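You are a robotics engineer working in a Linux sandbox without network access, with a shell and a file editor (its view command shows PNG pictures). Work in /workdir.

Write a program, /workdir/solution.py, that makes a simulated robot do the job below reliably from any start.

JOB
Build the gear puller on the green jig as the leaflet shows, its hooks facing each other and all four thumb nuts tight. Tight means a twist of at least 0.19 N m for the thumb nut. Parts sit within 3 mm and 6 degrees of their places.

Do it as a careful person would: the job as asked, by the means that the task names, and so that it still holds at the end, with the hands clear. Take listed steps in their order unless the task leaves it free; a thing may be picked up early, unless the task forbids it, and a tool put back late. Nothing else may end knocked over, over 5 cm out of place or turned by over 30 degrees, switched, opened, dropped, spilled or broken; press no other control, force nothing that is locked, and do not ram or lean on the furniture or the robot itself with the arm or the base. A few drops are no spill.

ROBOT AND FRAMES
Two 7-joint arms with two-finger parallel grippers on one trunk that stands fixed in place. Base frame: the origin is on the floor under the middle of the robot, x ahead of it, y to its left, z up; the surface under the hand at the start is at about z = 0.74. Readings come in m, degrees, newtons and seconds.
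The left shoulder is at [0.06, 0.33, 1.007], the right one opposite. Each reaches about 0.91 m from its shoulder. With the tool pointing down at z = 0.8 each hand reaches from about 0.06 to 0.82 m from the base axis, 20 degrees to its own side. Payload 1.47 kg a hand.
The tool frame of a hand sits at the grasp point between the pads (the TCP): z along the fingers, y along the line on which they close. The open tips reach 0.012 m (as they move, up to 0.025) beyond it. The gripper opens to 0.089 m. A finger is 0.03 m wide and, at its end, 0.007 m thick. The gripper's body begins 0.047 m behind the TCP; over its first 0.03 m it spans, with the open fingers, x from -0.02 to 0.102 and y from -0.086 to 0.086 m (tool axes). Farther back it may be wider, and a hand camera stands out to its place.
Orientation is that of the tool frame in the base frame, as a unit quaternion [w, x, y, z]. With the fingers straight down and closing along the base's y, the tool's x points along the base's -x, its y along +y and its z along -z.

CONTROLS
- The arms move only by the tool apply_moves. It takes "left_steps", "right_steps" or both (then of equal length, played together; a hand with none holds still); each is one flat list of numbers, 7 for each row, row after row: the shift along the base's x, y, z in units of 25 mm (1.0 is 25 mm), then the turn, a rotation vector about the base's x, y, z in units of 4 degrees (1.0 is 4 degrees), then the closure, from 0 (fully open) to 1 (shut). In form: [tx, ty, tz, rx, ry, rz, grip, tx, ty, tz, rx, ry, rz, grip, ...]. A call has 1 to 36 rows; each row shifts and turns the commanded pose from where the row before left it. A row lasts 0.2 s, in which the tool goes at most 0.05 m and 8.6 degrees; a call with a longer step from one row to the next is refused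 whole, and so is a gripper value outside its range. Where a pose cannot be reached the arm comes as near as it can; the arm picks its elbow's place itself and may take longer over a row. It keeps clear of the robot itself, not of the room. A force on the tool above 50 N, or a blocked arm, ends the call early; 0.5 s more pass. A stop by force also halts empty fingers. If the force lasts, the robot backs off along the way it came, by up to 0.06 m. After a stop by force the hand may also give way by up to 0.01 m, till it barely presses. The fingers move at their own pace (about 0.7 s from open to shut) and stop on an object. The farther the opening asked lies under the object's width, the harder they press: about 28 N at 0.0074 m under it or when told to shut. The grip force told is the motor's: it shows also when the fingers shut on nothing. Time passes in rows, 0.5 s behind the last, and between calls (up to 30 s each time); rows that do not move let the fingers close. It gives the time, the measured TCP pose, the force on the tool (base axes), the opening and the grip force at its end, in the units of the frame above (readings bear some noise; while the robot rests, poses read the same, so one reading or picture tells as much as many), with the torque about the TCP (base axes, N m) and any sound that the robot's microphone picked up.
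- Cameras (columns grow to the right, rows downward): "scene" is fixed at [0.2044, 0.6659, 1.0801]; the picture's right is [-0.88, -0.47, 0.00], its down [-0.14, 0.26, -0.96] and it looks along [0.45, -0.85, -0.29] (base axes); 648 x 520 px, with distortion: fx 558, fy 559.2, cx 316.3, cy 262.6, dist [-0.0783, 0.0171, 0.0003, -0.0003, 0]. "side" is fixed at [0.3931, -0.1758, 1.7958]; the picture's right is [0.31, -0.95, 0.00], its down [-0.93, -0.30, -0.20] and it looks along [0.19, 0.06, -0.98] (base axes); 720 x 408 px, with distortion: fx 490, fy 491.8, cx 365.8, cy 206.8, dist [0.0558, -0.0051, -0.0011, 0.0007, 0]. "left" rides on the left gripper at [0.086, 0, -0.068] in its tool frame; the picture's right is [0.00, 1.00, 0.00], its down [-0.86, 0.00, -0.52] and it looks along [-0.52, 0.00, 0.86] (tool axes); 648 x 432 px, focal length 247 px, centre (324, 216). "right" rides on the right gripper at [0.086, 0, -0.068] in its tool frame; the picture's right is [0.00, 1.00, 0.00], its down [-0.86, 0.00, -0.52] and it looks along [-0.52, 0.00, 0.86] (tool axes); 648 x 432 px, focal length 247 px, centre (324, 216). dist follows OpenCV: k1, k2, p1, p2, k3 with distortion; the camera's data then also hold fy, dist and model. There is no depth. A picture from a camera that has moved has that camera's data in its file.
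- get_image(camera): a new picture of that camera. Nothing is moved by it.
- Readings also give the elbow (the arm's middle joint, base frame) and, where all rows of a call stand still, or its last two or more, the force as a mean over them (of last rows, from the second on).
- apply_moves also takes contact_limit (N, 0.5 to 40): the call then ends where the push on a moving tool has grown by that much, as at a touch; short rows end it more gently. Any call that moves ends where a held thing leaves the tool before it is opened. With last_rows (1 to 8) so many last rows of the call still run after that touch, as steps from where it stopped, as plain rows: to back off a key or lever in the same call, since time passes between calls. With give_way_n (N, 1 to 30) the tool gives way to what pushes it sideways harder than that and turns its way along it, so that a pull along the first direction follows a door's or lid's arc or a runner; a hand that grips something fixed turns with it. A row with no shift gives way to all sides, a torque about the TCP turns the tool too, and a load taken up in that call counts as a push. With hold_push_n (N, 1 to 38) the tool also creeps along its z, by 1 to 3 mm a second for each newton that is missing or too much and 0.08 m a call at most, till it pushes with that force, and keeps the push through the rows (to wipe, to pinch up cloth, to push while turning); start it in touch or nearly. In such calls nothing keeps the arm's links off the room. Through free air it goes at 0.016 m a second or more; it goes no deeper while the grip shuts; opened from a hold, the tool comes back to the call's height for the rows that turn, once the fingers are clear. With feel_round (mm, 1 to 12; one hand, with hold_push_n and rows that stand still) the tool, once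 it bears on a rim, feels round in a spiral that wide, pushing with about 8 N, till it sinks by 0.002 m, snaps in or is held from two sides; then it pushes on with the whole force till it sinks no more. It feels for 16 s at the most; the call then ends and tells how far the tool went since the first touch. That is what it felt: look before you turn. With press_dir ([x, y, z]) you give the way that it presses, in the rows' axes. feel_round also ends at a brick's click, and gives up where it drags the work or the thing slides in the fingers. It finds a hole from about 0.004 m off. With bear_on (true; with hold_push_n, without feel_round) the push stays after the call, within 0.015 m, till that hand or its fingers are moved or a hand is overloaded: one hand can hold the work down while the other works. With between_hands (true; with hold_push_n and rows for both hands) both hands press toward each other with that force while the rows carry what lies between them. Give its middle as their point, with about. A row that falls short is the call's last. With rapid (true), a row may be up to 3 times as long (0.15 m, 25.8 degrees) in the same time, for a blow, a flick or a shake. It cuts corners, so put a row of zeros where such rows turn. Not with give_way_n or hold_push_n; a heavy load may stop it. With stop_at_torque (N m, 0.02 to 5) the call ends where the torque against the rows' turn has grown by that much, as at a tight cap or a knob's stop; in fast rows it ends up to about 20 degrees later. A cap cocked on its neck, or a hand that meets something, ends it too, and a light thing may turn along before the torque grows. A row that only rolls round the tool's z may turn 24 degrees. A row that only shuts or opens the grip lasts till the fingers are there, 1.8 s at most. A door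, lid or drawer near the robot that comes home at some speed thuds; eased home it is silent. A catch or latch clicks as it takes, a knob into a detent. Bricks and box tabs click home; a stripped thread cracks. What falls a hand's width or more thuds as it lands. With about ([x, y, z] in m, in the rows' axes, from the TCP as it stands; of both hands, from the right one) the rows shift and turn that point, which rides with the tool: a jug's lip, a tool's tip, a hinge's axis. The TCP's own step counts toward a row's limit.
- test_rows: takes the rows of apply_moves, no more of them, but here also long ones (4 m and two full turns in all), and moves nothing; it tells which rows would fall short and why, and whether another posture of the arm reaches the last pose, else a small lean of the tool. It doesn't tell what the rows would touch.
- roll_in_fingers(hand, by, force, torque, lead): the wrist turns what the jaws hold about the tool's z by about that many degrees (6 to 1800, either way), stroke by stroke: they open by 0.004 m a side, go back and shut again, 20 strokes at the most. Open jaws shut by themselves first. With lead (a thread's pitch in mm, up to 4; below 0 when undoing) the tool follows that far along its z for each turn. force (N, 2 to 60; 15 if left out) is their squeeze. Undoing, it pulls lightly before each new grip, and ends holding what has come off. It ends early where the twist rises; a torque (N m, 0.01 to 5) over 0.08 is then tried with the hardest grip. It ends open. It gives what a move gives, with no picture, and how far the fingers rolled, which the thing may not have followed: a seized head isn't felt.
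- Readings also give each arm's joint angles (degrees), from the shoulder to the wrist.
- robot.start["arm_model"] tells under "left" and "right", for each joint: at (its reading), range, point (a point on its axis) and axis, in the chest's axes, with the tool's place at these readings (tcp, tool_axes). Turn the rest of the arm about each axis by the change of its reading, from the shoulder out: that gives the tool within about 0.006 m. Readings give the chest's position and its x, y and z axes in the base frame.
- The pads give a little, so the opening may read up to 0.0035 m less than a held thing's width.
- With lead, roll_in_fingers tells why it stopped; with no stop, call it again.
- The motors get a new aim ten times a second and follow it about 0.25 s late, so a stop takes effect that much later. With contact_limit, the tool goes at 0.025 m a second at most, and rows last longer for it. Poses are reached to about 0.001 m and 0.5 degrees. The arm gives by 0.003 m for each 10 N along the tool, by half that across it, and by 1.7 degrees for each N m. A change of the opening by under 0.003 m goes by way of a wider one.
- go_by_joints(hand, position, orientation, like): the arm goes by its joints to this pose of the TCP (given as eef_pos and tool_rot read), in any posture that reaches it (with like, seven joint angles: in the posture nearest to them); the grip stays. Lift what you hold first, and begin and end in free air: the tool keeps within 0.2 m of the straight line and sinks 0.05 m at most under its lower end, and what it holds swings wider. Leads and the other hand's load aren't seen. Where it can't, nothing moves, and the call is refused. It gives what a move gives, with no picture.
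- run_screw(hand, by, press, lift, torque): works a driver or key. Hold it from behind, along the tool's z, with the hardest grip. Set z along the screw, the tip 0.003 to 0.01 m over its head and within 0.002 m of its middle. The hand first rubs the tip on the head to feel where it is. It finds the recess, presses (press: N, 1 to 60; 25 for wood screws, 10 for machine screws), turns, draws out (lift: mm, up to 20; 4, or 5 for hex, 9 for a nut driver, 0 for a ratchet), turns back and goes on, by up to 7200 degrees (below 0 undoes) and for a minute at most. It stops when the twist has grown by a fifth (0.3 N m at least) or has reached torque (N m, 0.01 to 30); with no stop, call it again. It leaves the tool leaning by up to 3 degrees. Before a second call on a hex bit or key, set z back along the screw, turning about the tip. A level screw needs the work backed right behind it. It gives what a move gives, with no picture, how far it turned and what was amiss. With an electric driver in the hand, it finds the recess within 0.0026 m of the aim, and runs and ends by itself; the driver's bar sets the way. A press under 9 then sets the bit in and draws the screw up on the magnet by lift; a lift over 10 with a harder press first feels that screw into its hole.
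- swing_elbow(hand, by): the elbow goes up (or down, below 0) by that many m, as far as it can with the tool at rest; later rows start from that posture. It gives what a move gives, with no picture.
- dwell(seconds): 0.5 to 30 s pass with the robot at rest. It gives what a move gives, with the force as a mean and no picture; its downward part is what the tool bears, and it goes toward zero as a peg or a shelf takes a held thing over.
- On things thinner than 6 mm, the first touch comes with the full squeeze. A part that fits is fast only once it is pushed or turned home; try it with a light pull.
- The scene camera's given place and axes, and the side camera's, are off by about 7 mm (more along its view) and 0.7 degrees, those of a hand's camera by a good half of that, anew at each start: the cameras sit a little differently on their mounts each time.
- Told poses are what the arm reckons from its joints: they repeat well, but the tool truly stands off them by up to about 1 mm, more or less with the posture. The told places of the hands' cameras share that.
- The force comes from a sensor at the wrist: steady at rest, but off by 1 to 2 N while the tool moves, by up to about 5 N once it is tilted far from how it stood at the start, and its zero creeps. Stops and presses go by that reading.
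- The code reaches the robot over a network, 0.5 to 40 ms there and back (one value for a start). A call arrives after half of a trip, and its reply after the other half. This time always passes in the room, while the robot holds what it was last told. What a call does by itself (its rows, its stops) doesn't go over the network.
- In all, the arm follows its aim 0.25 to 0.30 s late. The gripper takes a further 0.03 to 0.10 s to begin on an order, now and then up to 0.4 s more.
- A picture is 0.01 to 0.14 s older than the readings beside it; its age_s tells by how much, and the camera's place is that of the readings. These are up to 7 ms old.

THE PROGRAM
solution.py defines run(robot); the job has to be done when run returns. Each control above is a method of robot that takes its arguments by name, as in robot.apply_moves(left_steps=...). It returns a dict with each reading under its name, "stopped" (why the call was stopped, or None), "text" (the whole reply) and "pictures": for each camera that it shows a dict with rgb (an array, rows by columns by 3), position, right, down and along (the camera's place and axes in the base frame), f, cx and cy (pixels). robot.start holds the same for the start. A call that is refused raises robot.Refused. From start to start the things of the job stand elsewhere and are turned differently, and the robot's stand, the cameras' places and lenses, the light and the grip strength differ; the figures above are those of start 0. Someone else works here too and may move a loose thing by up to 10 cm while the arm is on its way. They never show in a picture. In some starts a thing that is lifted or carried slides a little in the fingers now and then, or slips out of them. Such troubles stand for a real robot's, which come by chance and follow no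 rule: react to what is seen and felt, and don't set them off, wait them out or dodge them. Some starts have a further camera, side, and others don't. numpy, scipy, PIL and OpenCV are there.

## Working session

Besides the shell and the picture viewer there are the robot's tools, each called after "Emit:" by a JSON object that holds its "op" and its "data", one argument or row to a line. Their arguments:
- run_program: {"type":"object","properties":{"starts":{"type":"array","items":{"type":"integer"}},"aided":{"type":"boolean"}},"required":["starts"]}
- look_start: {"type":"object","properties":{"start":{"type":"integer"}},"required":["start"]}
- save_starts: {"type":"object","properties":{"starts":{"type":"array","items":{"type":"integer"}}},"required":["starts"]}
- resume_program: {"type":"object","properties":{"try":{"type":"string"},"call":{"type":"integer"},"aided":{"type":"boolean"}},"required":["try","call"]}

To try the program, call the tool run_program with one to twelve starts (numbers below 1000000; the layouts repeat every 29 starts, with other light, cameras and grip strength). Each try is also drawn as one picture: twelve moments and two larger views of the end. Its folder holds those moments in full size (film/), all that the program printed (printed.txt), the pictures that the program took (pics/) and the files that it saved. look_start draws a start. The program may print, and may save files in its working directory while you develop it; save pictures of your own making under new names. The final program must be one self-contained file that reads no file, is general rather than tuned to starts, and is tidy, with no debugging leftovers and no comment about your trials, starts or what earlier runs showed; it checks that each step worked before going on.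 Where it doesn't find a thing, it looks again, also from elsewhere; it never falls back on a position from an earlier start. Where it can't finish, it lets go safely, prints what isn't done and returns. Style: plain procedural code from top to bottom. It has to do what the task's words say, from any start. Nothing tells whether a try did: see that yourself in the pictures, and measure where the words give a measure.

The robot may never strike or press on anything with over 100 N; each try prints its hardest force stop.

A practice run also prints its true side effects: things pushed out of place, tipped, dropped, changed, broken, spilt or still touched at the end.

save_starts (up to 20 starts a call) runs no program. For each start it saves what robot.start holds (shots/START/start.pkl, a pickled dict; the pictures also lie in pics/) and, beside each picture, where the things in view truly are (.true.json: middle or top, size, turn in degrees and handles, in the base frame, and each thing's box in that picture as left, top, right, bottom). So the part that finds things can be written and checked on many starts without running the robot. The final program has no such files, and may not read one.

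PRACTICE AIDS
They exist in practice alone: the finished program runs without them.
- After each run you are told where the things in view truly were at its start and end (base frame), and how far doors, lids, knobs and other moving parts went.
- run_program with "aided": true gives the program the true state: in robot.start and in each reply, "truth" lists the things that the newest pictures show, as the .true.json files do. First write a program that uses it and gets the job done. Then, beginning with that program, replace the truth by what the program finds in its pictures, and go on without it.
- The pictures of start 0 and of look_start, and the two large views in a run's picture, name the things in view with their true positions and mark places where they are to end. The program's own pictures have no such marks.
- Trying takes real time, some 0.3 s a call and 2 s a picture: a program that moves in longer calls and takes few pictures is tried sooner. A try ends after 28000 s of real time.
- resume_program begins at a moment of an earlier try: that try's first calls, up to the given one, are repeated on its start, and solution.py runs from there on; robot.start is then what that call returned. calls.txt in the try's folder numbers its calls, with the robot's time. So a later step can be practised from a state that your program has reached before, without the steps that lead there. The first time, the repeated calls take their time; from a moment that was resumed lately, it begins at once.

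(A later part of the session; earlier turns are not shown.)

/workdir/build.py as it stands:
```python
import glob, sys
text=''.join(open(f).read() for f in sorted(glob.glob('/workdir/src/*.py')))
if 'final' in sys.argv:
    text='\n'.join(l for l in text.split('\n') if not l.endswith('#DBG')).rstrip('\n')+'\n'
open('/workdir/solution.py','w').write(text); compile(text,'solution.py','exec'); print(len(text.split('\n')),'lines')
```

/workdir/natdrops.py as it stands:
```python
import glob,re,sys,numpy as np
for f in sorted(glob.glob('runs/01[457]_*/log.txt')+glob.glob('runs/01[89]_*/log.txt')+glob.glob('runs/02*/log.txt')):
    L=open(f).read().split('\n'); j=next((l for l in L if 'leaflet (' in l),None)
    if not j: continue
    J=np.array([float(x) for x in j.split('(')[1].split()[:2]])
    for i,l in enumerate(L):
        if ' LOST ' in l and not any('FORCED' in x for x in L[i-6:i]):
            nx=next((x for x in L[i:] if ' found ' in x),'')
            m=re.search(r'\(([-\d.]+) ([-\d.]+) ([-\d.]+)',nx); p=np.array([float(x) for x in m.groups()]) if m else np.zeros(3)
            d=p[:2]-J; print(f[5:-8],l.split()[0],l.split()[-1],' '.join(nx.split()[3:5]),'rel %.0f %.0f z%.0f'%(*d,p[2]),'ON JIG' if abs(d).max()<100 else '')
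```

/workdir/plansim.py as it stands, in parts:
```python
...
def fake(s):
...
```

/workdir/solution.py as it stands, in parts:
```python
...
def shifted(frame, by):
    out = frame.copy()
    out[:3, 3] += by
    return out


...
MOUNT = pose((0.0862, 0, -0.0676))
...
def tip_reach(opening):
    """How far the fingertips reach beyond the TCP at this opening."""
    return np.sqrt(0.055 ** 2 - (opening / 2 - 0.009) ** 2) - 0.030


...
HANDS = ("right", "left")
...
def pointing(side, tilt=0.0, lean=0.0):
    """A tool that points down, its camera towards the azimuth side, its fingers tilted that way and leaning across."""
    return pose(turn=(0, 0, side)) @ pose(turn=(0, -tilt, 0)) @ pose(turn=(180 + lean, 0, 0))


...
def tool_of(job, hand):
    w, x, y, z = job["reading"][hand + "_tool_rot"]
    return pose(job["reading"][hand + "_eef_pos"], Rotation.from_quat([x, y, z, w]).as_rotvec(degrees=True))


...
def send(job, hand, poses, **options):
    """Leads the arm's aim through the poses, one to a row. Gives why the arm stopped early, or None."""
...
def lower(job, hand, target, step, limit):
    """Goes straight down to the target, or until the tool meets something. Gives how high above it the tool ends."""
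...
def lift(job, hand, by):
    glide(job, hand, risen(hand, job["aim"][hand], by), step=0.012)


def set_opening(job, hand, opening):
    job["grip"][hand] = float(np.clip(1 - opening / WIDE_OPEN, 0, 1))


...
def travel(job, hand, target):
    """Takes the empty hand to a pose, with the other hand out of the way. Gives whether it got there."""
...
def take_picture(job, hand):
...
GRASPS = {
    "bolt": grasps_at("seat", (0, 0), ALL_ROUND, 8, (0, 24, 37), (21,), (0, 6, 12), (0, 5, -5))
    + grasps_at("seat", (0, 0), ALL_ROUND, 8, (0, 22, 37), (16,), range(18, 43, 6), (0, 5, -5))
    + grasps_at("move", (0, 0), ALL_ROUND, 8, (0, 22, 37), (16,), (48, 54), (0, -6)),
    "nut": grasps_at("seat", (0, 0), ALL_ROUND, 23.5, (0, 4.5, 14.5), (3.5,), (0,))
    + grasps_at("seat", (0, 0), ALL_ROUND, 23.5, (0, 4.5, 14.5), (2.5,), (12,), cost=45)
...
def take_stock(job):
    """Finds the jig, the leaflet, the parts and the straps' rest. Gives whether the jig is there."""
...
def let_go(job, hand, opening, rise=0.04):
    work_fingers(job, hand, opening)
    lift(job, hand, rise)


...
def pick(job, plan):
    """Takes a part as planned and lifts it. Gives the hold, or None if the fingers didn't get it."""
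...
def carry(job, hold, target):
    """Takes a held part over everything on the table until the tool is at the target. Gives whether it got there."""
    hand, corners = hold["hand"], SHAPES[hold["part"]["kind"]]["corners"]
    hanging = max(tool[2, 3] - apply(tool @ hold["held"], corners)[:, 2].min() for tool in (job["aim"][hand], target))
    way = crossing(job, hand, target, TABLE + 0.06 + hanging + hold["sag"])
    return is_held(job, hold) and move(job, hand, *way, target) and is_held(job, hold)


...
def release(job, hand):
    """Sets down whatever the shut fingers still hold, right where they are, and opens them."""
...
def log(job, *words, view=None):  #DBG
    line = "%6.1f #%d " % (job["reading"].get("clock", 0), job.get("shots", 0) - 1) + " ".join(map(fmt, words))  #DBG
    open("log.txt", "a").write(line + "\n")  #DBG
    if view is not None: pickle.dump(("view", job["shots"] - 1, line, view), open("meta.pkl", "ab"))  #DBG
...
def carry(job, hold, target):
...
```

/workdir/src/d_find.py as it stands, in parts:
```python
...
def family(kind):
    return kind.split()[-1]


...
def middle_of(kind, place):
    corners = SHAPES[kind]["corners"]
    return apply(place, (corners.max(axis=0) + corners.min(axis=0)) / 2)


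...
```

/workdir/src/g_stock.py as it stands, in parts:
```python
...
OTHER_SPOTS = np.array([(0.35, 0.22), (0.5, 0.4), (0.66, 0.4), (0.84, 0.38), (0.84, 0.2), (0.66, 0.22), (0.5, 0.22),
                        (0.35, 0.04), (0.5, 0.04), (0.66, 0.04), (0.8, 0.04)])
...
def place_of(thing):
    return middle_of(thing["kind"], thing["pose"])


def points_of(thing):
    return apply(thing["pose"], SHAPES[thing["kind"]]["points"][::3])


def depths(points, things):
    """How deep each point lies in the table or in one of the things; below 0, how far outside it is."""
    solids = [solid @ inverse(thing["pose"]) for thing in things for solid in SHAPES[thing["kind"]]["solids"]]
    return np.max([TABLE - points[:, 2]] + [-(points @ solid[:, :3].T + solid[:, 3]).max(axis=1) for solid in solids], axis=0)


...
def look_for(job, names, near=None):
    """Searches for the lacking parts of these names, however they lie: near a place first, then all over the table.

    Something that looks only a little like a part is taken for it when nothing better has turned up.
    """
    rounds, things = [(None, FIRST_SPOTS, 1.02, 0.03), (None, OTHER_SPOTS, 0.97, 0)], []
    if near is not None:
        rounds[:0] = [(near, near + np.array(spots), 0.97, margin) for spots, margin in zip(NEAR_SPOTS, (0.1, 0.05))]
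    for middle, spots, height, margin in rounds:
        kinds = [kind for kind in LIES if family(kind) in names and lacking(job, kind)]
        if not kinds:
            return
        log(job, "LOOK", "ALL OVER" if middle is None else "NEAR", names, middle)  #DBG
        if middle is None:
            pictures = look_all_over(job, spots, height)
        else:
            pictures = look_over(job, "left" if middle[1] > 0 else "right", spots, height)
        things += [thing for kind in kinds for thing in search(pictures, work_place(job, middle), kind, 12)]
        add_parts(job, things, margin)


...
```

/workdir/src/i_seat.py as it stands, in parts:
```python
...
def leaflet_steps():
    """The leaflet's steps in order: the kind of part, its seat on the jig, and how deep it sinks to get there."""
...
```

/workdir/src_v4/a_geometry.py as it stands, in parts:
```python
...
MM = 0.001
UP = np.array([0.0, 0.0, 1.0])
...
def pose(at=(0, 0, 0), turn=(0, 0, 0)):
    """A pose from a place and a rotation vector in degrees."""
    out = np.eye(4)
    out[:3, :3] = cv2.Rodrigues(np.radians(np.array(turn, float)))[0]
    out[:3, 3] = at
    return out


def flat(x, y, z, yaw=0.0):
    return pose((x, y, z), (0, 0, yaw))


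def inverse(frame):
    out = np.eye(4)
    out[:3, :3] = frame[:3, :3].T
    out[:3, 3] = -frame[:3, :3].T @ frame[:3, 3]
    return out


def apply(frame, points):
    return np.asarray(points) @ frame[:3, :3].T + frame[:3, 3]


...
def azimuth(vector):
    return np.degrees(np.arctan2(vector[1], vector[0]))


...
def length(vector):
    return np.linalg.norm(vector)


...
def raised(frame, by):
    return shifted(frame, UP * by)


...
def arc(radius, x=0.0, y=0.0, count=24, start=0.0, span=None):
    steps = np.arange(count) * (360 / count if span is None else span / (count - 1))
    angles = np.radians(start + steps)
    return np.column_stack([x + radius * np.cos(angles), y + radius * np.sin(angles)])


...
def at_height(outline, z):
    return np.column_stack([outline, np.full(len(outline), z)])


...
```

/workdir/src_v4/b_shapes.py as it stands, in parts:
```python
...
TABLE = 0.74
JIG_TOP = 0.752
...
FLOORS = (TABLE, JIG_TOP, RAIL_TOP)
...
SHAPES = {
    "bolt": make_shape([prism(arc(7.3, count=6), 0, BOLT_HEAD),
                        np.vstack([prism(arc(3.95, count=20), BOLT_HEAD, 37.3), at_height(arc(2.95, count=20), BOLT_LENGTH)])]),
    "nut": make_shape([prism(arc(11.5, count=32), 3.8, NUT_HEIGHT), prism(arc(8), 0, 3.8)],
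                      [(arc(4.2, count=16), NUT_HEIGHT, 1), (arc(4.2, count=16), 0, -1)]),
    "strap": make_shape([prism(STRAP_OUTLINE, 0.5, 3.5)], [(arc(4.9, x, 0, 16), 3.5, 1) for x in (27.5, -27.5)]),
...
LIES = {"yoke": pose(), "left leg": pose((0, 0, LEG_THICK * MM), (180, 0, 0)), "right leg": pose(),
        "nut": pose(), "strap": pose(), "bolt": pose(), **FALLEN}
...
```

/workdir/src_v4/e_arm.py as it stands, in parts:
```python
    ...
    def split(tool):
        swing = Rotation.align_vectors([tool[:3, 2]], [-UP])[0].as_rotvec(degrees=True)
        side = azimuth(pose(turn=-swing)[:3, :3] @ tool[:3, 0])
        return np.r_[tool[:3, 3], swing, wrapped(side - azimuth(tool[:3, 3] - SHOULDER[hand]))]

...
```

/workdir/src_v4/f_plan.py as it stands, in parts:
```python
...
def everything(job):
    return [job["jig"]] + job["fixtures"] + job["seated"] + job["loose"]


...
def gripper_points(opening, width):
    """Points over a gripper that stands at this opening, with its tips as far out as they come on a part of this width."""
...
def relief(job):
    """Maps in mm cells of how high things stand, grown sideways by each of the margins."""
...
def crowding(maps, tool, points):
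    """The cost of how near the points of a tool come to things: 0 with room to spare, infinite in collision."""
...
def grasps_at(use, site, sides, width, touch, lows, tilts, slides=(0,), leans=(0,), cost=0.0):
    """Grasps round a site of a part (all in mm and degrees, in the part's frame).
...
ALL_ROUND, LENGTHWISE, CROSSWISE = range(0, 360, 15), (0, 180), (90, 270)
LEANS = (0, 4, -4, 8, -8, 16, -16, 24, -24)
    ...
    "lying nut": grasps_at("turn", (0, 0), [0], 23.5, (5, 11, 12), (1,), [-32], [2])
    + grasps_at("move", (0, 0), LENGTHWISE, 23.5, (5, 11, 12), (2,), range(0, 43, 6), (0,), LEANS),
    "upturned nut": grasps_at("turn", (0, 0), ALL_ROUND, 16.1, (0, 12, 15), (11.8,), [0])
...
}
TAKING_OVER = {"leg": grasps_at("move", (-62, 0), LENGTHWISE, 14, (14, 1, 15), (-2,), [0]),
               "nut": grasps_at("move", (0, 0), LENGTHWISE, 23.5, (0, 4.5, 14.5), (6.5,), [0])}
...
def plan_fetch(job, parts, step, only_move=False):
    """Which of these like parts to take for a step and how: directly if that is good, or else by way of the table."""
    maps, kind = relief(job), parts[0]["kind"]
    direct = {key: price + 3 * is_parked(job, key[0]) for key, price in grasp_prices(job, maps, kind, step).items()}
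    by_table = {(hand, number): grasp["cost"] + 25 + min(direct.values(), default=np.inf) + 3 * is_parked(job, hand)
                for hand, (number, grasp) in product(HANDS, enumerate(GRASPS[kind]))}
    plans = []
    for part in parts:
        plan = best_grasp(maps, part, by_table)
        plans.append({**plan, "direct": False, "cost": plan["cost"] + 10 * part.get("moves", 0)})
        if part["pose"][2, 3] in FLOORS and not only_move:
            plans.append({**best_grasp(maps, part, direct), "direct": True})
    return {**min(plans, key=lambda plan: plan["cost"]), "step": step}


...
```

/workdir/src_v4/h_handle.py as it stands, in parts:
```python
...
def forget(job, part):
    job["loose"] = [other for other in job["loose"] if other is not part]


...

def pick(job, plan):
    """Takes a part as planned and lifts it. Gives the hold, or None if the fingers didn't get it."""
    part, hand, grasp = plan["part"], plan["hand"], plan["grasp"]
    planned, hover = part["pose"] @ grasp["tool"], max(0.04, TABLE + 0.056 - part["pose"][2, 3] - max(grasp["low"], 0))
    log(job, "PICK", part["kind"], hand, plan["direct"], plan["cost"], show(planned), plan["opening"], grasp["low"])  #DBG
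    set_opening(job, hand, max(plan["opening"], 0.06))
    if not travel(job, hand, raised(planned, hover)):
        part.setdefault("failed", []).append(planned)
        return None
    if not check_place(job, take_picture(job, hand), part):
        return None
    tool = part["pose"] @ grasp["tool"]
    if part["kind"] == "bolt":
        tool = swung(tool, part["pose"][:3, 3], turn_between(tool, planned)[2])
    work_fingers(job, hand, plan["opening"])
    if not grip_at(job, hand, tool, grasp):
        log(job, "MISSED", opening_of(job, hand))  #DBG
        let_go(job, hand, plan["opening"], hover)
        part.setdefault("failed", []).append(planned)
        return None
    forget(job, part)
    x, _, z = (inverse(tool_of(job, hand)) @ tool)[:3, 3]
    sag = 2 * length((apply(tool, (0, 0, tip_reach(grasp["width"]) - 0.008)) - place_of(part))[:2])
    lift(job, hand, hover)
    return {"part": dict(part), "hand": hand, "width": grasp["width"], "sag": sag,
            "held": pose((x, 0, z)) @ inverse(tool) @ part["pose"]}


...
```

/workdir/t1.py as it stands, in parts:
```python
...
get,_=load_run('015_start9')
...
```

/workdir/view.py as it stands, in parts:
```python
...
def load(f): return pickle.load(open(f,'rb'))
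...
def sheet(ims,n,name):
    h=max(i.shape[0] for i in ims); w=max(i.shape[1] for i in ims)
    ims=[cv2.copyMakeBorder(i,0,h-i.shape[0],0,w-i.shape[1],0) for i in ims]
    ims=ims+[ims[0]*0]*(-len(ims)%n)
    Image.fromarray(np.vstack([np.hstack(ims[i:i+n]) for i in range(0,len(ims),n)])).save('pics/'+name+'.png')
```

```bash
cd /workdir && cat > settle.py <<'E'
# settle.py SEED N : plausible resting poses of parts dropped over the jig -> settled.pkl
exec(open('plansim.py').read().split("if __name__")[0])
rng=np.random.default_rng(int(sys.argv[1])); N=int(sys.argv[2])
def world(s,i):
    job=fake(s); job['mistakes']=[]; steps=leaflet_steps()
    for st in steps[:i]:
        c=[p for p in job['loose'] if p['kind']==st['kind']]; p=min(c,key=lambda p:length(place_of(p)-job['jig']['pose'][:3,3])); forget(job,p)
        job['seated'].append({'kind':st['kind'],'pose':job['jig']['pose']@st['seat']})
    p=min([p for p in job['loose'] if p['kind']==steps[i]['kind']],key=lambda p:length(place_of(p)-job['jig']['pose'][:3,3])); forget(job,p)
    return job,steps
def settle(job,kind,T):
    th=[job['jig']]+job['seated']; sol=[s@inverse(t['pose']) for t in th for s in SHAPES[t['kind']]['solids']]
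    A=np.vstack(sol); idx=np.r_[0,np.cumsum([len(s) for s in sol])[:-1]]
    Q=np.vstack([points_of(t) for t in th]); S=SHAPES[kind]; P=np.vstack([S['points'][::3],S['corners'][::2]]); c=middle_of(kind,pose())
    if kind=='strap': P=np.vstack([P]+[at_height(np.c_[np.linspace(-20,20,9),np.zeros(9)],z)*MM for z in (.5,3.5)])
    B=np.vstack(S['solids']); ib=np.r_[0,np.cumsum([len(s) for s in S['solids']])[:-1]]
    def free(T):
        p=apply(T,P)
        if p[:,2].min()<TABLE: return False
        if np.maximum.reduceat(p@A[:,:3].T+A[:,3],idx,axis=1).min()<0: return False
        q=apply(inverse(T),Q); q=q[(np.abs(q-c)<.07).all(axis=1)]
        return not len(q) or np.maximum.reduceat(q@B[:,:3].T+B[:,3],ib,axis=1).min()>0
    while free(raised(T,-.001)): T=raised(T,-.001)
    for k in range(2500):
        sc=rng.choice([.15,.4,1]); m=apply(T,c); piv=apply(T,P[rng.integers(len(P))]) if rng.random()<.6 else m
        U=pose(piv+rng.normal(0,.0007*sc,3),rng.normal(0,3*sc,3)*[1,1,.4])@pose(-piv)@T; d=apply(U,c)-m
        if d[2]<-.12*length(d[:2]) and free(U): T=U
    return T
if __name__=='__main__':
    out=[]
    for n in range(N):
        s=int(rng.integers(29)); i=int(rng.choice([1,2,3,4,4,5,5,6,7,8,9,9,10,10,11,12,13,14])); job,steps=world(s,i); kind=steps[i]['kind']; fam=family(kind)
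        seat=job['jig']['pose']@steps[i]['seat']; mid=middle_of(kind,seat)
        if fam in('bolt','nut'): K=[k for k in LIES if family(k)==fam]; kind=K[rng.integers(len(K))]
        at=mid+rng.normal(0,.025,3)*[1,1.4,0]; at[2]=.83
        T=pose(at,[*rng.normal(0,3 if fam in('bolt','nut') else 12,2),0])@flat(0,0,0,azimuth(seat[:,0])+rng.normal(0,25 if fam not in('bolt','nut') else 200))@pose(-middle_of(kind,pose()))
        T=settle(job,kind,T); base=T@LIES[kind]
        kind=max([k for k in LIES if family(k)==fam],key=lambda k:abs((base@inverse(LIES[k]))[2,2]) if fam in('strap','yoke') else (base@inverse(LIES[k]))[2,2]); T=base@inverse(LIES[kind])
        if T[2,2]<0 and fam in('strap','yoke'): c=middle_of(kind,pose()); T=T@pose(c,(180,0,0))@pose(-c)
        if kind.startswith('lying'):
            c=middle_of(kind,pose()); T=max((T@pose(c,(a,0,0))@pose(-c) for a in range(0,360,5)),key=lambda U:U[2,2])
        if T[2,2]>.997:
            for f in FLOORS:
                if abs(T[2,3]-f)<.0015: T=flat(T[0,3],T[1,3],f,azimuth(T[:,0]))
        out.append((s,i,kind,T))
    pickle.dump(out,open('settled%s.pkl'%sys.argv[1],'wb'))
E
(time python3 settle.py 1 110) 2>&1 | tail -4 & (time python3 settle.py 2 110) 2>&1 | tail -4; wait
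```

```text
real	1m21.636s
user	1m9.446s
sys	0m6.023s

real	1m25.828s
user	1m22.839s
sys	0m6.099s
```

```bash
cd /workdir && cp -r src src_v5 && python3 - <<'E'
s=open('src/f_plan.py').read()
s=s.replace('''grasp["cost"] + 25 + min(direct.values(), default=np.inf) + 3''','''grasp["cost"] + 25 + min(direct.values(), default=0) + 3''')
open('src/f_plan.py','w').write(s)
E
cat > setsim.py <<'E'
# setsim.py SEED [ids] : can the settled parts be planned?
import sys; args=sys.argv[1:]; sys.argv=['',0,0]
exec(open('settle.py').read().split("if __name__=='__main__':\n    out")[0])
D=pickle.load(open('settled%s.pkl'%args[0],'rb')); stat={}; ims=[]
def top(job,th,text):
    im=np.full((330,330,3),230,np.uint8); J=inverse(job['jig']['pose']); L=[]
    for t in [job['jig']]+job['seated']+[th]:
        for pc in SHAPES[t['kind']]['pieces']: P=apply(J@t['pose'],pc); L.append((P[:,2].mean()+.002*(t is th),P,t is th,P[:,2].max()))
    for _,P,own,z in sorted(L,key=lambda a:a[0]):
        H=cv2.convexHull((np.c_[165-P[:,1]*1400,180-P[:,0]*1400]).astype(np.int32)); g=int(min(255,90+z*4000))
        cv2.fillConvexPoly(im,H,(255,g,0) if own else (g,g,g)); cv2.polylines(im,[H],True,(0,0,0),1)
    return cv2.putText(im,text,(2,12),0,.42,(0,0,200),1)
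for n,(s,i,kind,T) in enumerate(D):
    if args[1:] and str(n) not in args[1:]: continue
    job,steps=world(s,i); th={'kind':kind,'pose':T}
    if depths(points_of(th),job['loose']+job['fixtures']).max()>1*MM: continue
    job['loose'].append(th); t0=time.time()
    plan=plan_fetch(job,[th],steps[i]); fam=family(kind); ok=plan['cost']<np.inf
    stat.setdefault(fam+('2' if i in(9,10) else ''),[]).append(ok)
    if args[1:]: print(n,kind,plan['cost'],time.time()-t0,{k:v for k,v in plan.get('grasp',{}).items() if k!='tool'})
    if not ok or args[1:]: ims.append(top(job,th,'%d %s t%d z%.0f'%(n,kind,np.degrees(np.arccos(min(1,T[2,2]))),(place_of(th)[2]-JIG_TOP)/MM)))
print({k:'%d/%d'%(len(v)-sum(v),len(v)) for k,v in stat.items()})
if ims: sheet(ims[:24],6,'m'+args[0])
E
time (python3 setsim.py 1 & python3 setsim.py 2; wait)
```

```text
{'strap': '1/21', 'strap2': '4/32', 'nut': '8/21', 'yoke': '0/6', 'leg': '0/13', 'bolt': '0/11'}
{'leg': '0/16', 'strap2': '7/24', 'nut': '8/25', 'strap': '1/23', 'bolt': '0/17', 'yoke': '0/3'}
real	0m26.834s
user	0m45.741s
sys	0m0.874s
```

```bash
cd /workdir && python3 -c "
from PIL import Image
a,b=Image.open('pics/m1.png'),Image.open('pics/m2.png'); c=Image.new('RGB',(max(a.width,b.width),a.height+b.height),'white'); c.paste(a,(0,0)); c.paste(b,(0,a.height)); c.resize((c.width*4//5,c.height*4//5)).save('pics/m.png')"
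```

```text
(no output)
```

View /workdir/pics/m.png

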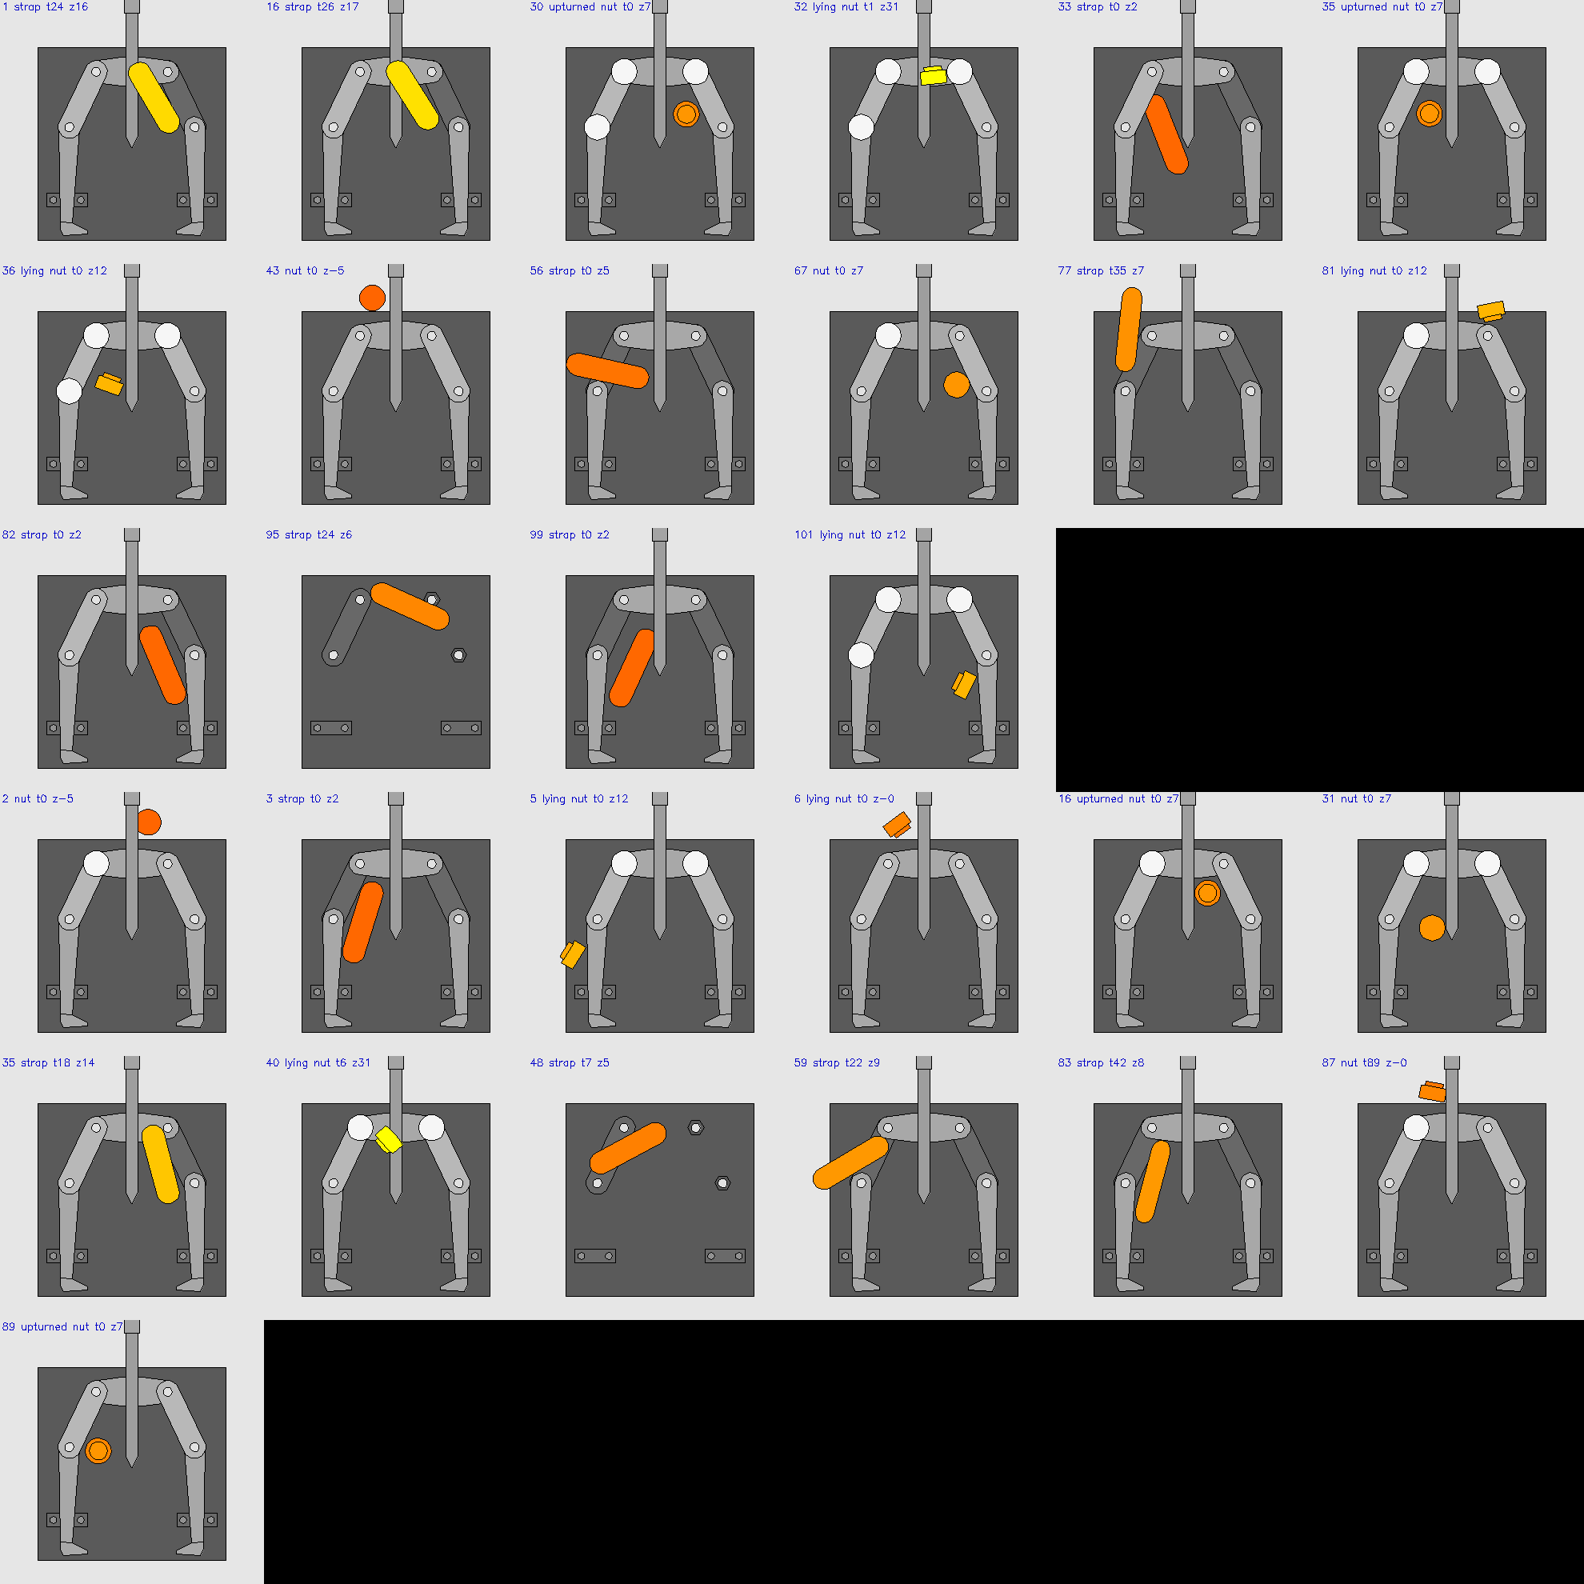

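```bash
cd /workdir && cat > exp_drag.py <<'E'


def true_at(job, hand, name, near):
    take_picture(job, hand)
    T = [t for t in job["truth"] if t["name"].endswith(name)]
    t = min(T, key=lambda t: length(np.array(t["centre"]) - near))
    return np.array(t["centre"]), t["yaw"], t["tilt"]
def try_drag(job, hand, name, at, top, shift, force, tilt=0):
    tool = pointing(0, tilt); tool[:3, 3] = (at[0], at[1], top); tool = shifted(tool, -tool[:3, 2] * tip_reach(0) + (tool[:3, 0] * .015 if tilt else 0))
    set_opening(job, hand, 0)
    travel(job, hand, raised(tool, .04))
    a = true_at(job, hand, name, at)
    high = lower(job, hand, raised(tool, -.006), .002, 2) - .006
    start = job["aim"][hand]
    send(job, hand, [start] * 2 + [shifted(start, np.array(shift) * k / 10) for k in range(1, 11)], hold_push_n=force)
    F = job["reading"][hand + "_force"]
    job["aim"][hand] = tool_of(job, hand)
    lift(job, hand, .04)
    b = true_at(job, hand, name, at)
    log(job, "DRAG", name, "force", force, "tilt", tilt, "high", high / MM, "asked", np.array(shift) / MM, "got", (b[0] - a[0]) / MM, a[1:], b[1:], F)
    return b[0]
def onto_jig(job, kind, place, lie=None):
    steps = leaflet_steps(); step = next(s for s in steps if s["kind"] == kind)
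    for _ in range(4):
        plan = plan_fetch(job, [p for p in job["loose"] if p["kind"] == kind], step)
        if lie:
            g = next(g for g in GRASPS["nut"] if g["side"] == 0 and g["use"] == "move" and abs(np.degrees(np.arccos(-g["tool"][2, 2])) - 48) < 1)
            plan = {**plan, "grasp": g}
        hold = pick(job, plan)
        if not hold: continue
        held = hold["held"]
        if lie:
            tool = min((place @ flat(0, 0, 0, y) @ LIES["lying nut"] @ flat(0, 0, 0, r) @ inverse(held) for y in (0, 180) for r in (0, 180)), key=lambda t: t[2, 2] - t[0, 0])
        else:
            tool = max((place @ flat(0, 0, 0, y) @ inverse(held) for y in range(0, 360, 180 if kind == "strap" else 15)), key=lambda t: t[0, 0])
        if not carry(job, hold, raised(tool, .03)): release(job, hold["hand"]); continue
        lower(job, hold["hand"], raised(tool, -.003), .002, 3)
        let_go(job, hold["hand"], hold["width"] + .01)
        return hold["hand"]
def run(robot):
    job = {"robot": robot, "reading": robot.start, "grip": dict.fromkeys(HANDS, 0.0), "mount": dict.fromkeys(HANDS, MOUNT),
           "leaflet": flat(2, 0, TABLE), "fixtures": [], "seated": [], "loose": [], "mistakes": []}
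    job["aim"] = {hand: tool_of(job, hand) for hand in HANDS}
    take_stock(job); J = job["jig"]["pose"]
    place = J @ flat(.03, 0, 0); hand = onto_jig(job, "strap", place); at = place[:3, 3]
    at = try_drag(job, hand, "strap", at, JIG_TOP + .0035, (-.04, 0, 0), 4)
    at = try_drag(job, hand, "strap", at, JIG_TOP + .0035, (0, .02, 0), 8)
    at = try_drag(job, hand, "strap", at, JIG_TOP + .0035, (-.03, -.02, 0), 4, 20)
    place = J @ flat(.06, 0, 0); hand = onto_jig(job, "nut", place); at = place[:3, 3]
    at = try_drag(job, hand, "nut", at, JIG_TOP + .015, (-.02, -.02, 0), 4)
    at = try_drag(job, hand, "nut", at, JIG_TOP + .015, (-.02, -.02, 0), 8)
    place = J @ flat(.045, .02, 0); hand = onto_jig(job, "nut", place, True); at = place[:3, 3]
    at = try_drag(job, hand, "nut", at, JIG_TOP + .023, (-.02, 0, 0), 4)
    at = try_drag(job, hand, "nut", at, JIG_TOP + .023, (0, .02, 0), 4)
E
python3 build.py && cat exp_drag.py >> solution.py
```

```text
1658 lines
```

Emit:
{"op": "run_program", "data": {
  "starts": [24,1],
  "aided": true
}}

```text
start 24: the program crashed; ended at 285 s after 156 calls; force stops 0; side effects: puller nut0 on the floor; picture: runs/018_start24/film.png
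truly, at the start (base frame, m): puller bolt middle [0.603, 0.138, 0.76], turned -16.0 degrees; puller bolt middle [0.442, -0.098, 0.76], turned -14.0 degrees; puller bolt middle [0.376, -0.141, 0.76], turned -81.0 degrees; puller bolt middle [0.561, 0.152, 0.76], turned -143.0 degrees; link strap middle [0.504, 0.228, 0.757], turned -80.0 degrees; link strap middle [0.556, 0.235, 0.757], turned -84.0 degrees; link strap middle [0.607, 0.242, 0.757], turned -79.0 degrees; link strap middle [0.659, 0.249, 0.757], turned -82.0 degrees; red puller yoke middle [0.686, 0.085, 0.748], turned 5.0 degrees; puller leg middle [0.689, -0.271, 0.748], turned 130.0 degrees; puller leg middle [0.749, -0.148, 0.748], turned 164.0 degrees; thumb nut middle [0.461, -0.27, 0.748], turned 151.0 degrees; thumb nut middle [0.753, -0.043, 0.748], turned 178.0 degrees; thumb nut middle [0.537, -0.244, 0.748], turned 148.0 degrees; thumb nut middle [0.588, -0.2, 0.748], turned 10.0 degrees; strap rest middle [0.582, 0.238, 0.747], turned 8.0 degrees
truly, at the end (base frame, m): puller bolt middle [0.603, 0.138, 0.76], turned -16.0 degrees; puller bolt middle [0.442, -0.098, 0.76], turned -14.0 degrees; puller bolt middle [0.376, -0.141, 0.76], turned -81.0 degrees; puller bolt middle [0.561, 0.152, 0.76], turned -143.0 degrees; link strap middle [0.578, -0.087, 0.754], turned -5.0 degrees; link strap middle [0.556, 0.235, 0.757], turned -84.0 degrees; link strap middle [0.607, 0.242, 0.757], turned -79.0 degrees; link strap middle [0.659, 0.249, 0.757], turned -82.0 degrees; red puller yoke middle [0.686, 0.085, 0.748], turned 5.0 degrees; puller leg middle [0.689, -0.271, 0.748], turned 130.0 degrees; puller leg middle [0.749, -0.148, 0.748], turned 164.0 degrees; thumb nut middle [0.208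, -0.378, 0.007], turned -32.0 degrees; thumb nut middle [0.524, -0.085, 0.764], turned 91.0 degrees; thumb nut middle [0.521, -0.05, 0.764], turned -86.0 degrees; thumb nut middle [0.61, -0.09, 0.764], turned -6.0 degrees; strap rest middle [0.582, 0.238, 0.747], turned 8.0 degrees
Traceback (most recent call last):
  File "solution.py", line 1709, in run
    place = J @ flat(.045, .02, 0); hand = onto_jig(job, "nut", place, True); at = place[:3, 3]
                                           ~~~~~~~~^^^^^^^^^^^^^^^^^^^^^^^^^
  File "solution.py", line 1682, in onto_jig
    plan = plan_fetch(job, [p for p in job["loose"] if p["kind"] == kind], step)
  File "solution.py", line 1010, in plan_fetch
    maps, kind = relief(job), parts[0]["kind"]
                              ~~~~~^^^
IndexError: list index out of range

start 1: the program crashed; ended at 244 s after 143 calls; force stops 0; side effects: none; picture: runs/018_start1/film.png
truly, at the start (base frame, m): puller bolt middle [0.866, 0.289, 0.76], turned -180.0 degrees; puller bolt middle [0.655, 0.083, 0.76], turned -73.0 degrees; puller bolt middle [0.363, 0.181, 0.76], turned 160.0 degrees; puller bolt middle [0.63, 0.156, 0.76], turned -29.0 degrees; link strap middle [0.626, 0.264, 0.757], turned -100.0 degrees; link strap middle [0.677, 0.253, 0.757], turned -104.0 degrees; link strap middle [0.727, 0.243, 0.757], turned -99.0 degrees; link strap middle [0.778, 0.232, 0.757], turned -102.0 degrees; red puller yoke middle [0.344, 0.034, 0.748], turned 6.0 degrees; puller leg middle [0.625, -0.18, 0.748], turned 91.0 degrees; puller leg middle [0.745, -0.003, 0.748], turned 173.0 degrees; thumb nut middle [0.71, -0.36, 0.748], turned -100.0 degrees; thumb nut middle [0.671, -0.116, 0.748], turned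 -8.0 degrees; thumb nut middle [0.713, -0.23, 0.748], turned 100.0 degrees; thumb nut middle [0.785, -0.152, 0.747], turned 11.0 degrees; brass ferrule middle [0.568, 0.395, 0.747], turned -90.0 degrees
truly, at the end (base frame, m): puller bolt middle [0.866, 0.289, 0.76], turned -180.0 degrees; puller bolt middle [0.655, 0.083, 0.76], turned -73.0 degrees; puller bolt middle [0.363, 0.181, 0.76], turned 160.0 degrees; puller bolt middle [0.63, 0.156, 0.76], turned -29.0 degrees; link strap middle [0.626, 0.264, 0.757], turned -100.0 degrees; link strap middle [0.597, -0.006, 0.754], turned 180.0 degrees; link strap middle [0.727, 0.243, 0.757], turned -99.0 degrees; link strap middle [0.778, 0.232, 0.757], turned -102.0 degrees; red puller yoke middle [0.344, 0.034, 0.748], turned 6.0 degrees; puller leg middle [0.625, -0.18, 0.748], turned 91.0 degrees; puller leg middle [0.745, -0.003, 0.748], turned 173.0 degrees; thumb nut middle [0.627, -0.03, 0.76], turned -107.0 degrees; thumb nut middle [0.671, -0.116, 0.748], turned -8.0 degrees; thumb nut middle [0.511, -0.057, 0.764], turned 90.0 degrees; thumb nut middle [0.785, -0.152, 0.747], turned 11.0 degrees; leaflet middle [0.91, -0.043, 0.882], turned -92.0 degrees
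Traceback (most recent call last):
  File "solution.py", line 1710, in run
    at = try_drag(job, hand, "nut", at, JIG_TOP + .023, (-.02, 0, 0), 4)
  File "solution.py", line 1668, in try_drag
    travel(job, hand, raised(tool, .04))
    ~~~~~~^^^^^^^^^^^^^^^^^^^^^^^^^^^^^^
  File "solution.py", line 799, in travel
    way = crossing(job, hand, target, 0.89)
  File "solution.py", line 786, in crossing
    start = job["aim"][hand]
            ~~~~~~~~~~^^^^^^
KeyError: None
```

```bash
cd /workdir; grep -h DRAG runs/018_*/log.txt | cut -c1-200
```

```text
 105.8 #14 DRAG strap force 4 tilt 0 high 1.14 asked [-40.0 0.00 0.00] got [-2.0 -1.00 0.00] (-180.0, 0) (-179.0, 0) [3.1, 1.0, 4.6]
 119.1 #16 DRAG strap force 8 tilt 0 high 1.34 asked [0.00 20.0 0.00] got [1.0 12.0 0.00] (-179.0, 0) (178.0, 0) [-0.4, -1.1, 8.6]
 132.6 #18 DRAG strap force 4 tilt 20 high 1.57 asked [-30.0 -20.0 0.00] got [-6.0 -3.0 0.00] (178.0, 0) (180.0, 0) [-0.4, -0.5, 3.4]
 168.8 #21 DRAG nut force 4 tilt 0 high 5.84 asked [-20.0 -20.0 0.00] got [2.0 -2.0 -2.0] (-102.0, 20) (-107.0, 0) [0.4, -0.1, 2.7]
 180.8 #23 DRAG nut force 8 tilt 0 high 0.441 asked [-20.0 -20.0 0.00] got [-12.0 -12.0 0.00] (-107.0, 0) (-107.0, 0) [3.1, 3.1, 7.4]
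 105.5 #14 DRAG strap force 4 tilt 0 high -0.159 asked [-40.0 0.00 0.00] got [-2.0 0.00 0.00] (0.0, 0) (1.0, 0) [2.0, 0.5, 4.1]
 117.8 #16 DRAG strap force 8 tilt 0 high -0.0586 asked [0.00 20.0 0.00] got [2.0 4.0 0.00] (1.0, 0) (-1.0, 0) [0.6, -1.3, 8.5]
 130.7 #18 DRAG strap force 4 tilt 20 high -0.326 asked [-30.0 -20.0 0.00] got [-4.0 -2.0 0.00] (-1.0, 0) (-3.0, 0) [1.1, 0.2, 2.8]
 167.6 #21 DRAG nut force 4 tilt 0 high 4.14 asked [-20.0 -20.0 0.00] got [-11.0 -11.0 0.00] (-5.0, 0) (-6.0, 0) [1.5, 0.6, 4.7]
 179.3 #23 DRAG nut force 8 tilt 0 high 3.84 asked [-20.0 -20.0 0.00] got [-14.0 -15.0 0.00] (-6.0, 0) (-6.0, 0) [1.7, 1.8, 7.5]
```

```bash
cd /workdir && python3 - <<'E'
s=open('src/f_plan.py').read()
s=s.replace('''TAKING_OVER = {''','''
# Grasps for tight places, in which only a corner of each pad gets hold of a part: its sites, sides, width, patch and lows.
PINCHES = {
    "strap": [([(x, 0) for x in (0, 10, -10, 20, -20)], (0, 180), 20, (4, 0.7, 3.3), (0.2, -3)),
              ([(27.5, 0), (-27.5, 0)], ALL_ROUND, 20, (0, 0.7, 3.3), (0.2, -3)),
              ([(0, 0)], (80, 90, 100, 260, 270, 280), 75, (0, 0.7, 3.3), (0.2, -3))],
    "nut": [([(0, 0)], ALL_ROUND, 23.5, (0, 4.5, 14.5), (3, 7, 10.5))],
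    "upturned nut": [([(0, 0)], ALL_ROUND, 23.5, (0, 0.5, 10.5), (2, 7)), ([(0, 0)], ALL_ROUND, 16.1, (0, 12, 15), (11.8,))],
    "lying nut": [([(0, 0)], (0, 180), 23.5, (4, 10, 13), (3, 8)), ([(-2, 0)], (75, 90, 105, 255, 270, 285), 15, (3, 6, 17), (4, 12))],
}
for kind, pinches in PINCHES.items():
    GRASPS[kind] += [grasp for sites, *rest in pinches for site in sites
                     for grasp in grasps_at("move", site, *rest, (-15, 0, 15, 30, 45), (0, 7, -7, 13, -13), (0, 6, -6), 70)]
TAKING_OVER = {''')
open('src/f_plan.py','w').write(s)
E
cat > t3.py <<'E'
import time; t=time.time(); exec(open('off.py').read()); print(time.time()-t,{k:len(v) for k,v in GRASPS.items()})
E
python3 t3.py; cat > both.sh <<'E'
python3 setsim.py 1 & python3 setsim.py 2; wait
python3 -c "
from PIL import Image
a,b=Image.open('pics/m1.png'),Image.open('pics/m2.png'); c=Image.new('RGB',(max(a.width,b.width),a.height+b.height),'white'); c.paste(a,(0,0)); c.paste(b,(0,a.height)); c.resize((c.width*7//10,c.height*7//10)).save('pics/m.png')"
E
time bash both.sh
```

```text
0.6489870548248291 {'bolt': 672, 'nut': 3864, 'strap': 4154, 'yoke': 398, 'left leg': 650, 'right leg': 650, 'hook-up leg': 240, 'hook-down leg': 240, 'lying bolt': 109, 'lying nut': 823, 'upturned nut': 2688}
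{'strap': '0/21', 'strap2': '2/32', 'nut': '5/21', 'yoke': '0/6', 'leg': '0/13', 'bolt': '0/11'}
{'leg': '0/16', 'strap2': '2/24', 'nut': '2/25', 'strap': '0/23', 'bolt': '0/17', 'yoke': '0/3'}
real	0m40.206s
user	1m14.122s
sys	0m0.617s
```

View /workdir/pics/m.png

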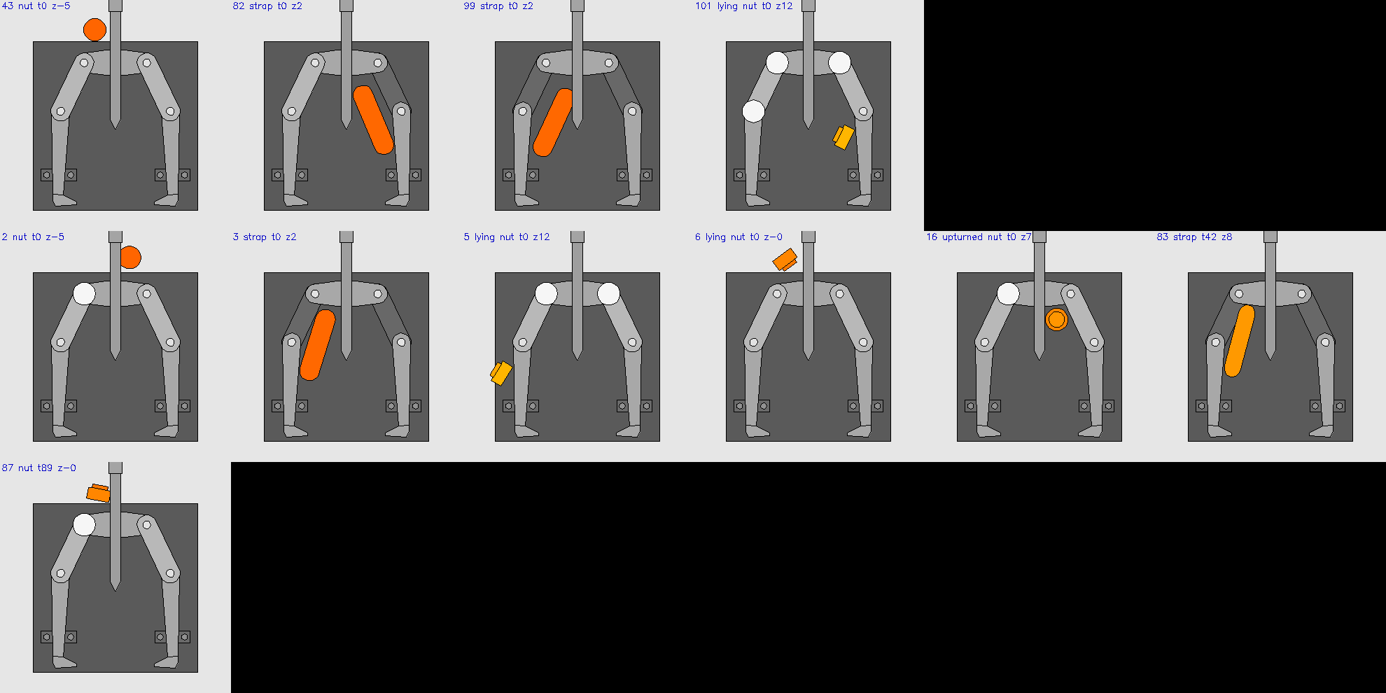

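```bash
cd /workdir && python3 - <<'E'
s=open('src/f_plan.py').read()
s=s.replace('''(5, 11, 12), (2,), range(0, 43, 6), (0,), LEANS),''','''(5, 11, 12), (2, 5), range(0, 43, 6), (0,), LEANS + (32, -32)),''')
open('src/f_plan.py','w').write(s)
s=open('src/h_handle.py').read()
s=s.replace('''def pick(job, plan):''','''def way_out(job, part, tool, width):
    """The sideways steps that take a gripped part out from under whatever lies over it."""
    def is_free(shift, rises):
        return depths(np.vstack([points + shift + UP * rise * MM for rise in rises]), everything(job)).max() < 1.5 * MM

    maps, points, ways = relief(job), points_of(part), at_height(arc(0.003), 0)
    for count in range(10):
        ways = [way for way in ways if is_free(way * count, [1])
                and crowding(maps, shifted(tool, way * count + UP * MM), gripper_points(width, width)) < np.inf]
        for way in ways:
            if is_free(way * count, range(4, 30, 4)):
                return [way * (step + 1) + UP * MM for step in range(count)]
    return []


def pick(job, plan):''')
s=s.replace('''    lift(job, hand, hover)
    return {"part"''','''    log(job, "   out", len(way_out(job, part, tool, grasp["width"])))  #DBG
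    send(job, hand, [shifted(job["aim"][hand], shift) for shift in way_out(job, part, tool, grasp["width"])], contact_limit=6)
    lift(job, hand, hover)
    return {"part"''')
open('src/h_handle.py','w').write(s)
s=open('src/g_stock.py').read()
s=s.replace("(None, OTHER_SPOTS, 0.97, 0)]","(None, OTHER_SPOTS, 0.97, -0.03)]")
open('src/g_stock.py','w').write(s)
s=open('setsim.py').read()
s=s.replace('''    stat.setdefault''','''    if ok:
        th2=job['loose'].pop(); cov=depths(np.vstack([points_of(th)+UP*r*MM for r in range(4,30,4)]),everything(job)).max()>1.5*MM
        t1=time.time(); w=way_out(job,th,T@plan['grasp']['tool'],plan['grasp']['width']); t1=time.time()-t1; job['loose'].append(th2)
        if cov or w: print(n,kind,'covered',len(w),'%.1fs'%t1)
        if plan['cost']>70:
            j2={**job,'loose':[dict(p) for p in job['loose']],'seated':list(job['seated'])}; o=sim(s,j2,True,(i,1))[0]; print(n,kind,o[:80],'%.1fs'%(time.time()-t0))
    stat.setdefault''')
open('setsim.py','w').write(s)
E
time bash both.sh
```

```text
31 nut nL30/124>R0/3s318 3.0s
35 strap sL0/117>L0/0 2.0s
37 left leg lL17/86>L0/3 0.6s
40 lying nut nR15/126>R32/13T>R0/0s318 1.0s
43 hook-down leg lL43/75>R0/4H>R0/3 0.4s
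48 strap sL15/122>L0/0 2.0s
50 yoke yL48/84>R0w/15 0.4s
51 left leg lR24/121>R0/2 0.5s
59 strap sL0/110>L0/0 1.4s
64 strap sR0/21 0.5s
69 strap sR14/96>L0/4 0.8s
73 strap sR14/97>R0/0 0.8s
78 yoke yR48/76>R0w/8 0.4s
84 lying nut nR20/95>R32/13T>R0/0s318 0.9s
89 upturned nut nR15/116>R0/2H>R0/0s318 1.9s
94 strap sR12wl0/70>R0/0 0.9s
108 left leg lL43/110>L0/2 0.5s
{'strap': '0/21', 'strap2': '2/32', 'nut': '5/21', 'yoke': '0/6', 'leg': '0/13', 'bolt': '0/11'}
1 strap sR0/107>L0/4 1.3s
2 lying nut nL42/80>L32/13T>L0/0s318 1.0s
16 strap sR0/107>L0/4 1.4s
20 right leg lL0/80>L0/2 0.3s
25 strap sR6wl0/82>R0/0 0.9s
28 lying bolt bR24/93>R32/22T>R0/0 1.6s
30 upturned nut nR15/134>R0/2H>R0/0s318 2.4s
32 lying nut nR0/117>R32/14T>R0/0s318 1.0s
33 strap sR0/106>R0/0 1.1s
35 upturned nut nL30/134>L0/2H>L0/0s318 2.4s
36 lying nut nR16/146>R32/13T>R0/0s318 1.3s
39 right leg lR4/88>R0/2 0.4s
55 strap sR20/101>R0/1 1.0s
56 strap sL0/3 0.8s
67 nut nR16/142>R0/0s318 3.3s
71 yoke yL43/85>L0w/8 0.4s
72 strap sL18wl0/75>L0/0 0.8s
75 lying bolt bL0/70>R32/25T>R0/0 1.6s
77 strap sL0/107>L0/0 1.2s
81 lying nut nR0/140>R32/13T>R0/0s318 1.2s
89 lying nut nL14/73>R32/16T>R0/1s318 0.9s
92 strap sL48wl-8/79>L0/0 0.9s
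94 lying nut nR18/80>R32/14T>R0/0s318 1.0s
95 strap sL15wl-3/121>L0/1 2.5s
{'leg': '0/16', 'strap2': '2/24', 'nut': '2/25', 'strap': '0/23', 'bolt': '0/17', 'yoke': '0/3'}
real	1m3.816s
user	1m50.019s
sys	0m1.397s
```

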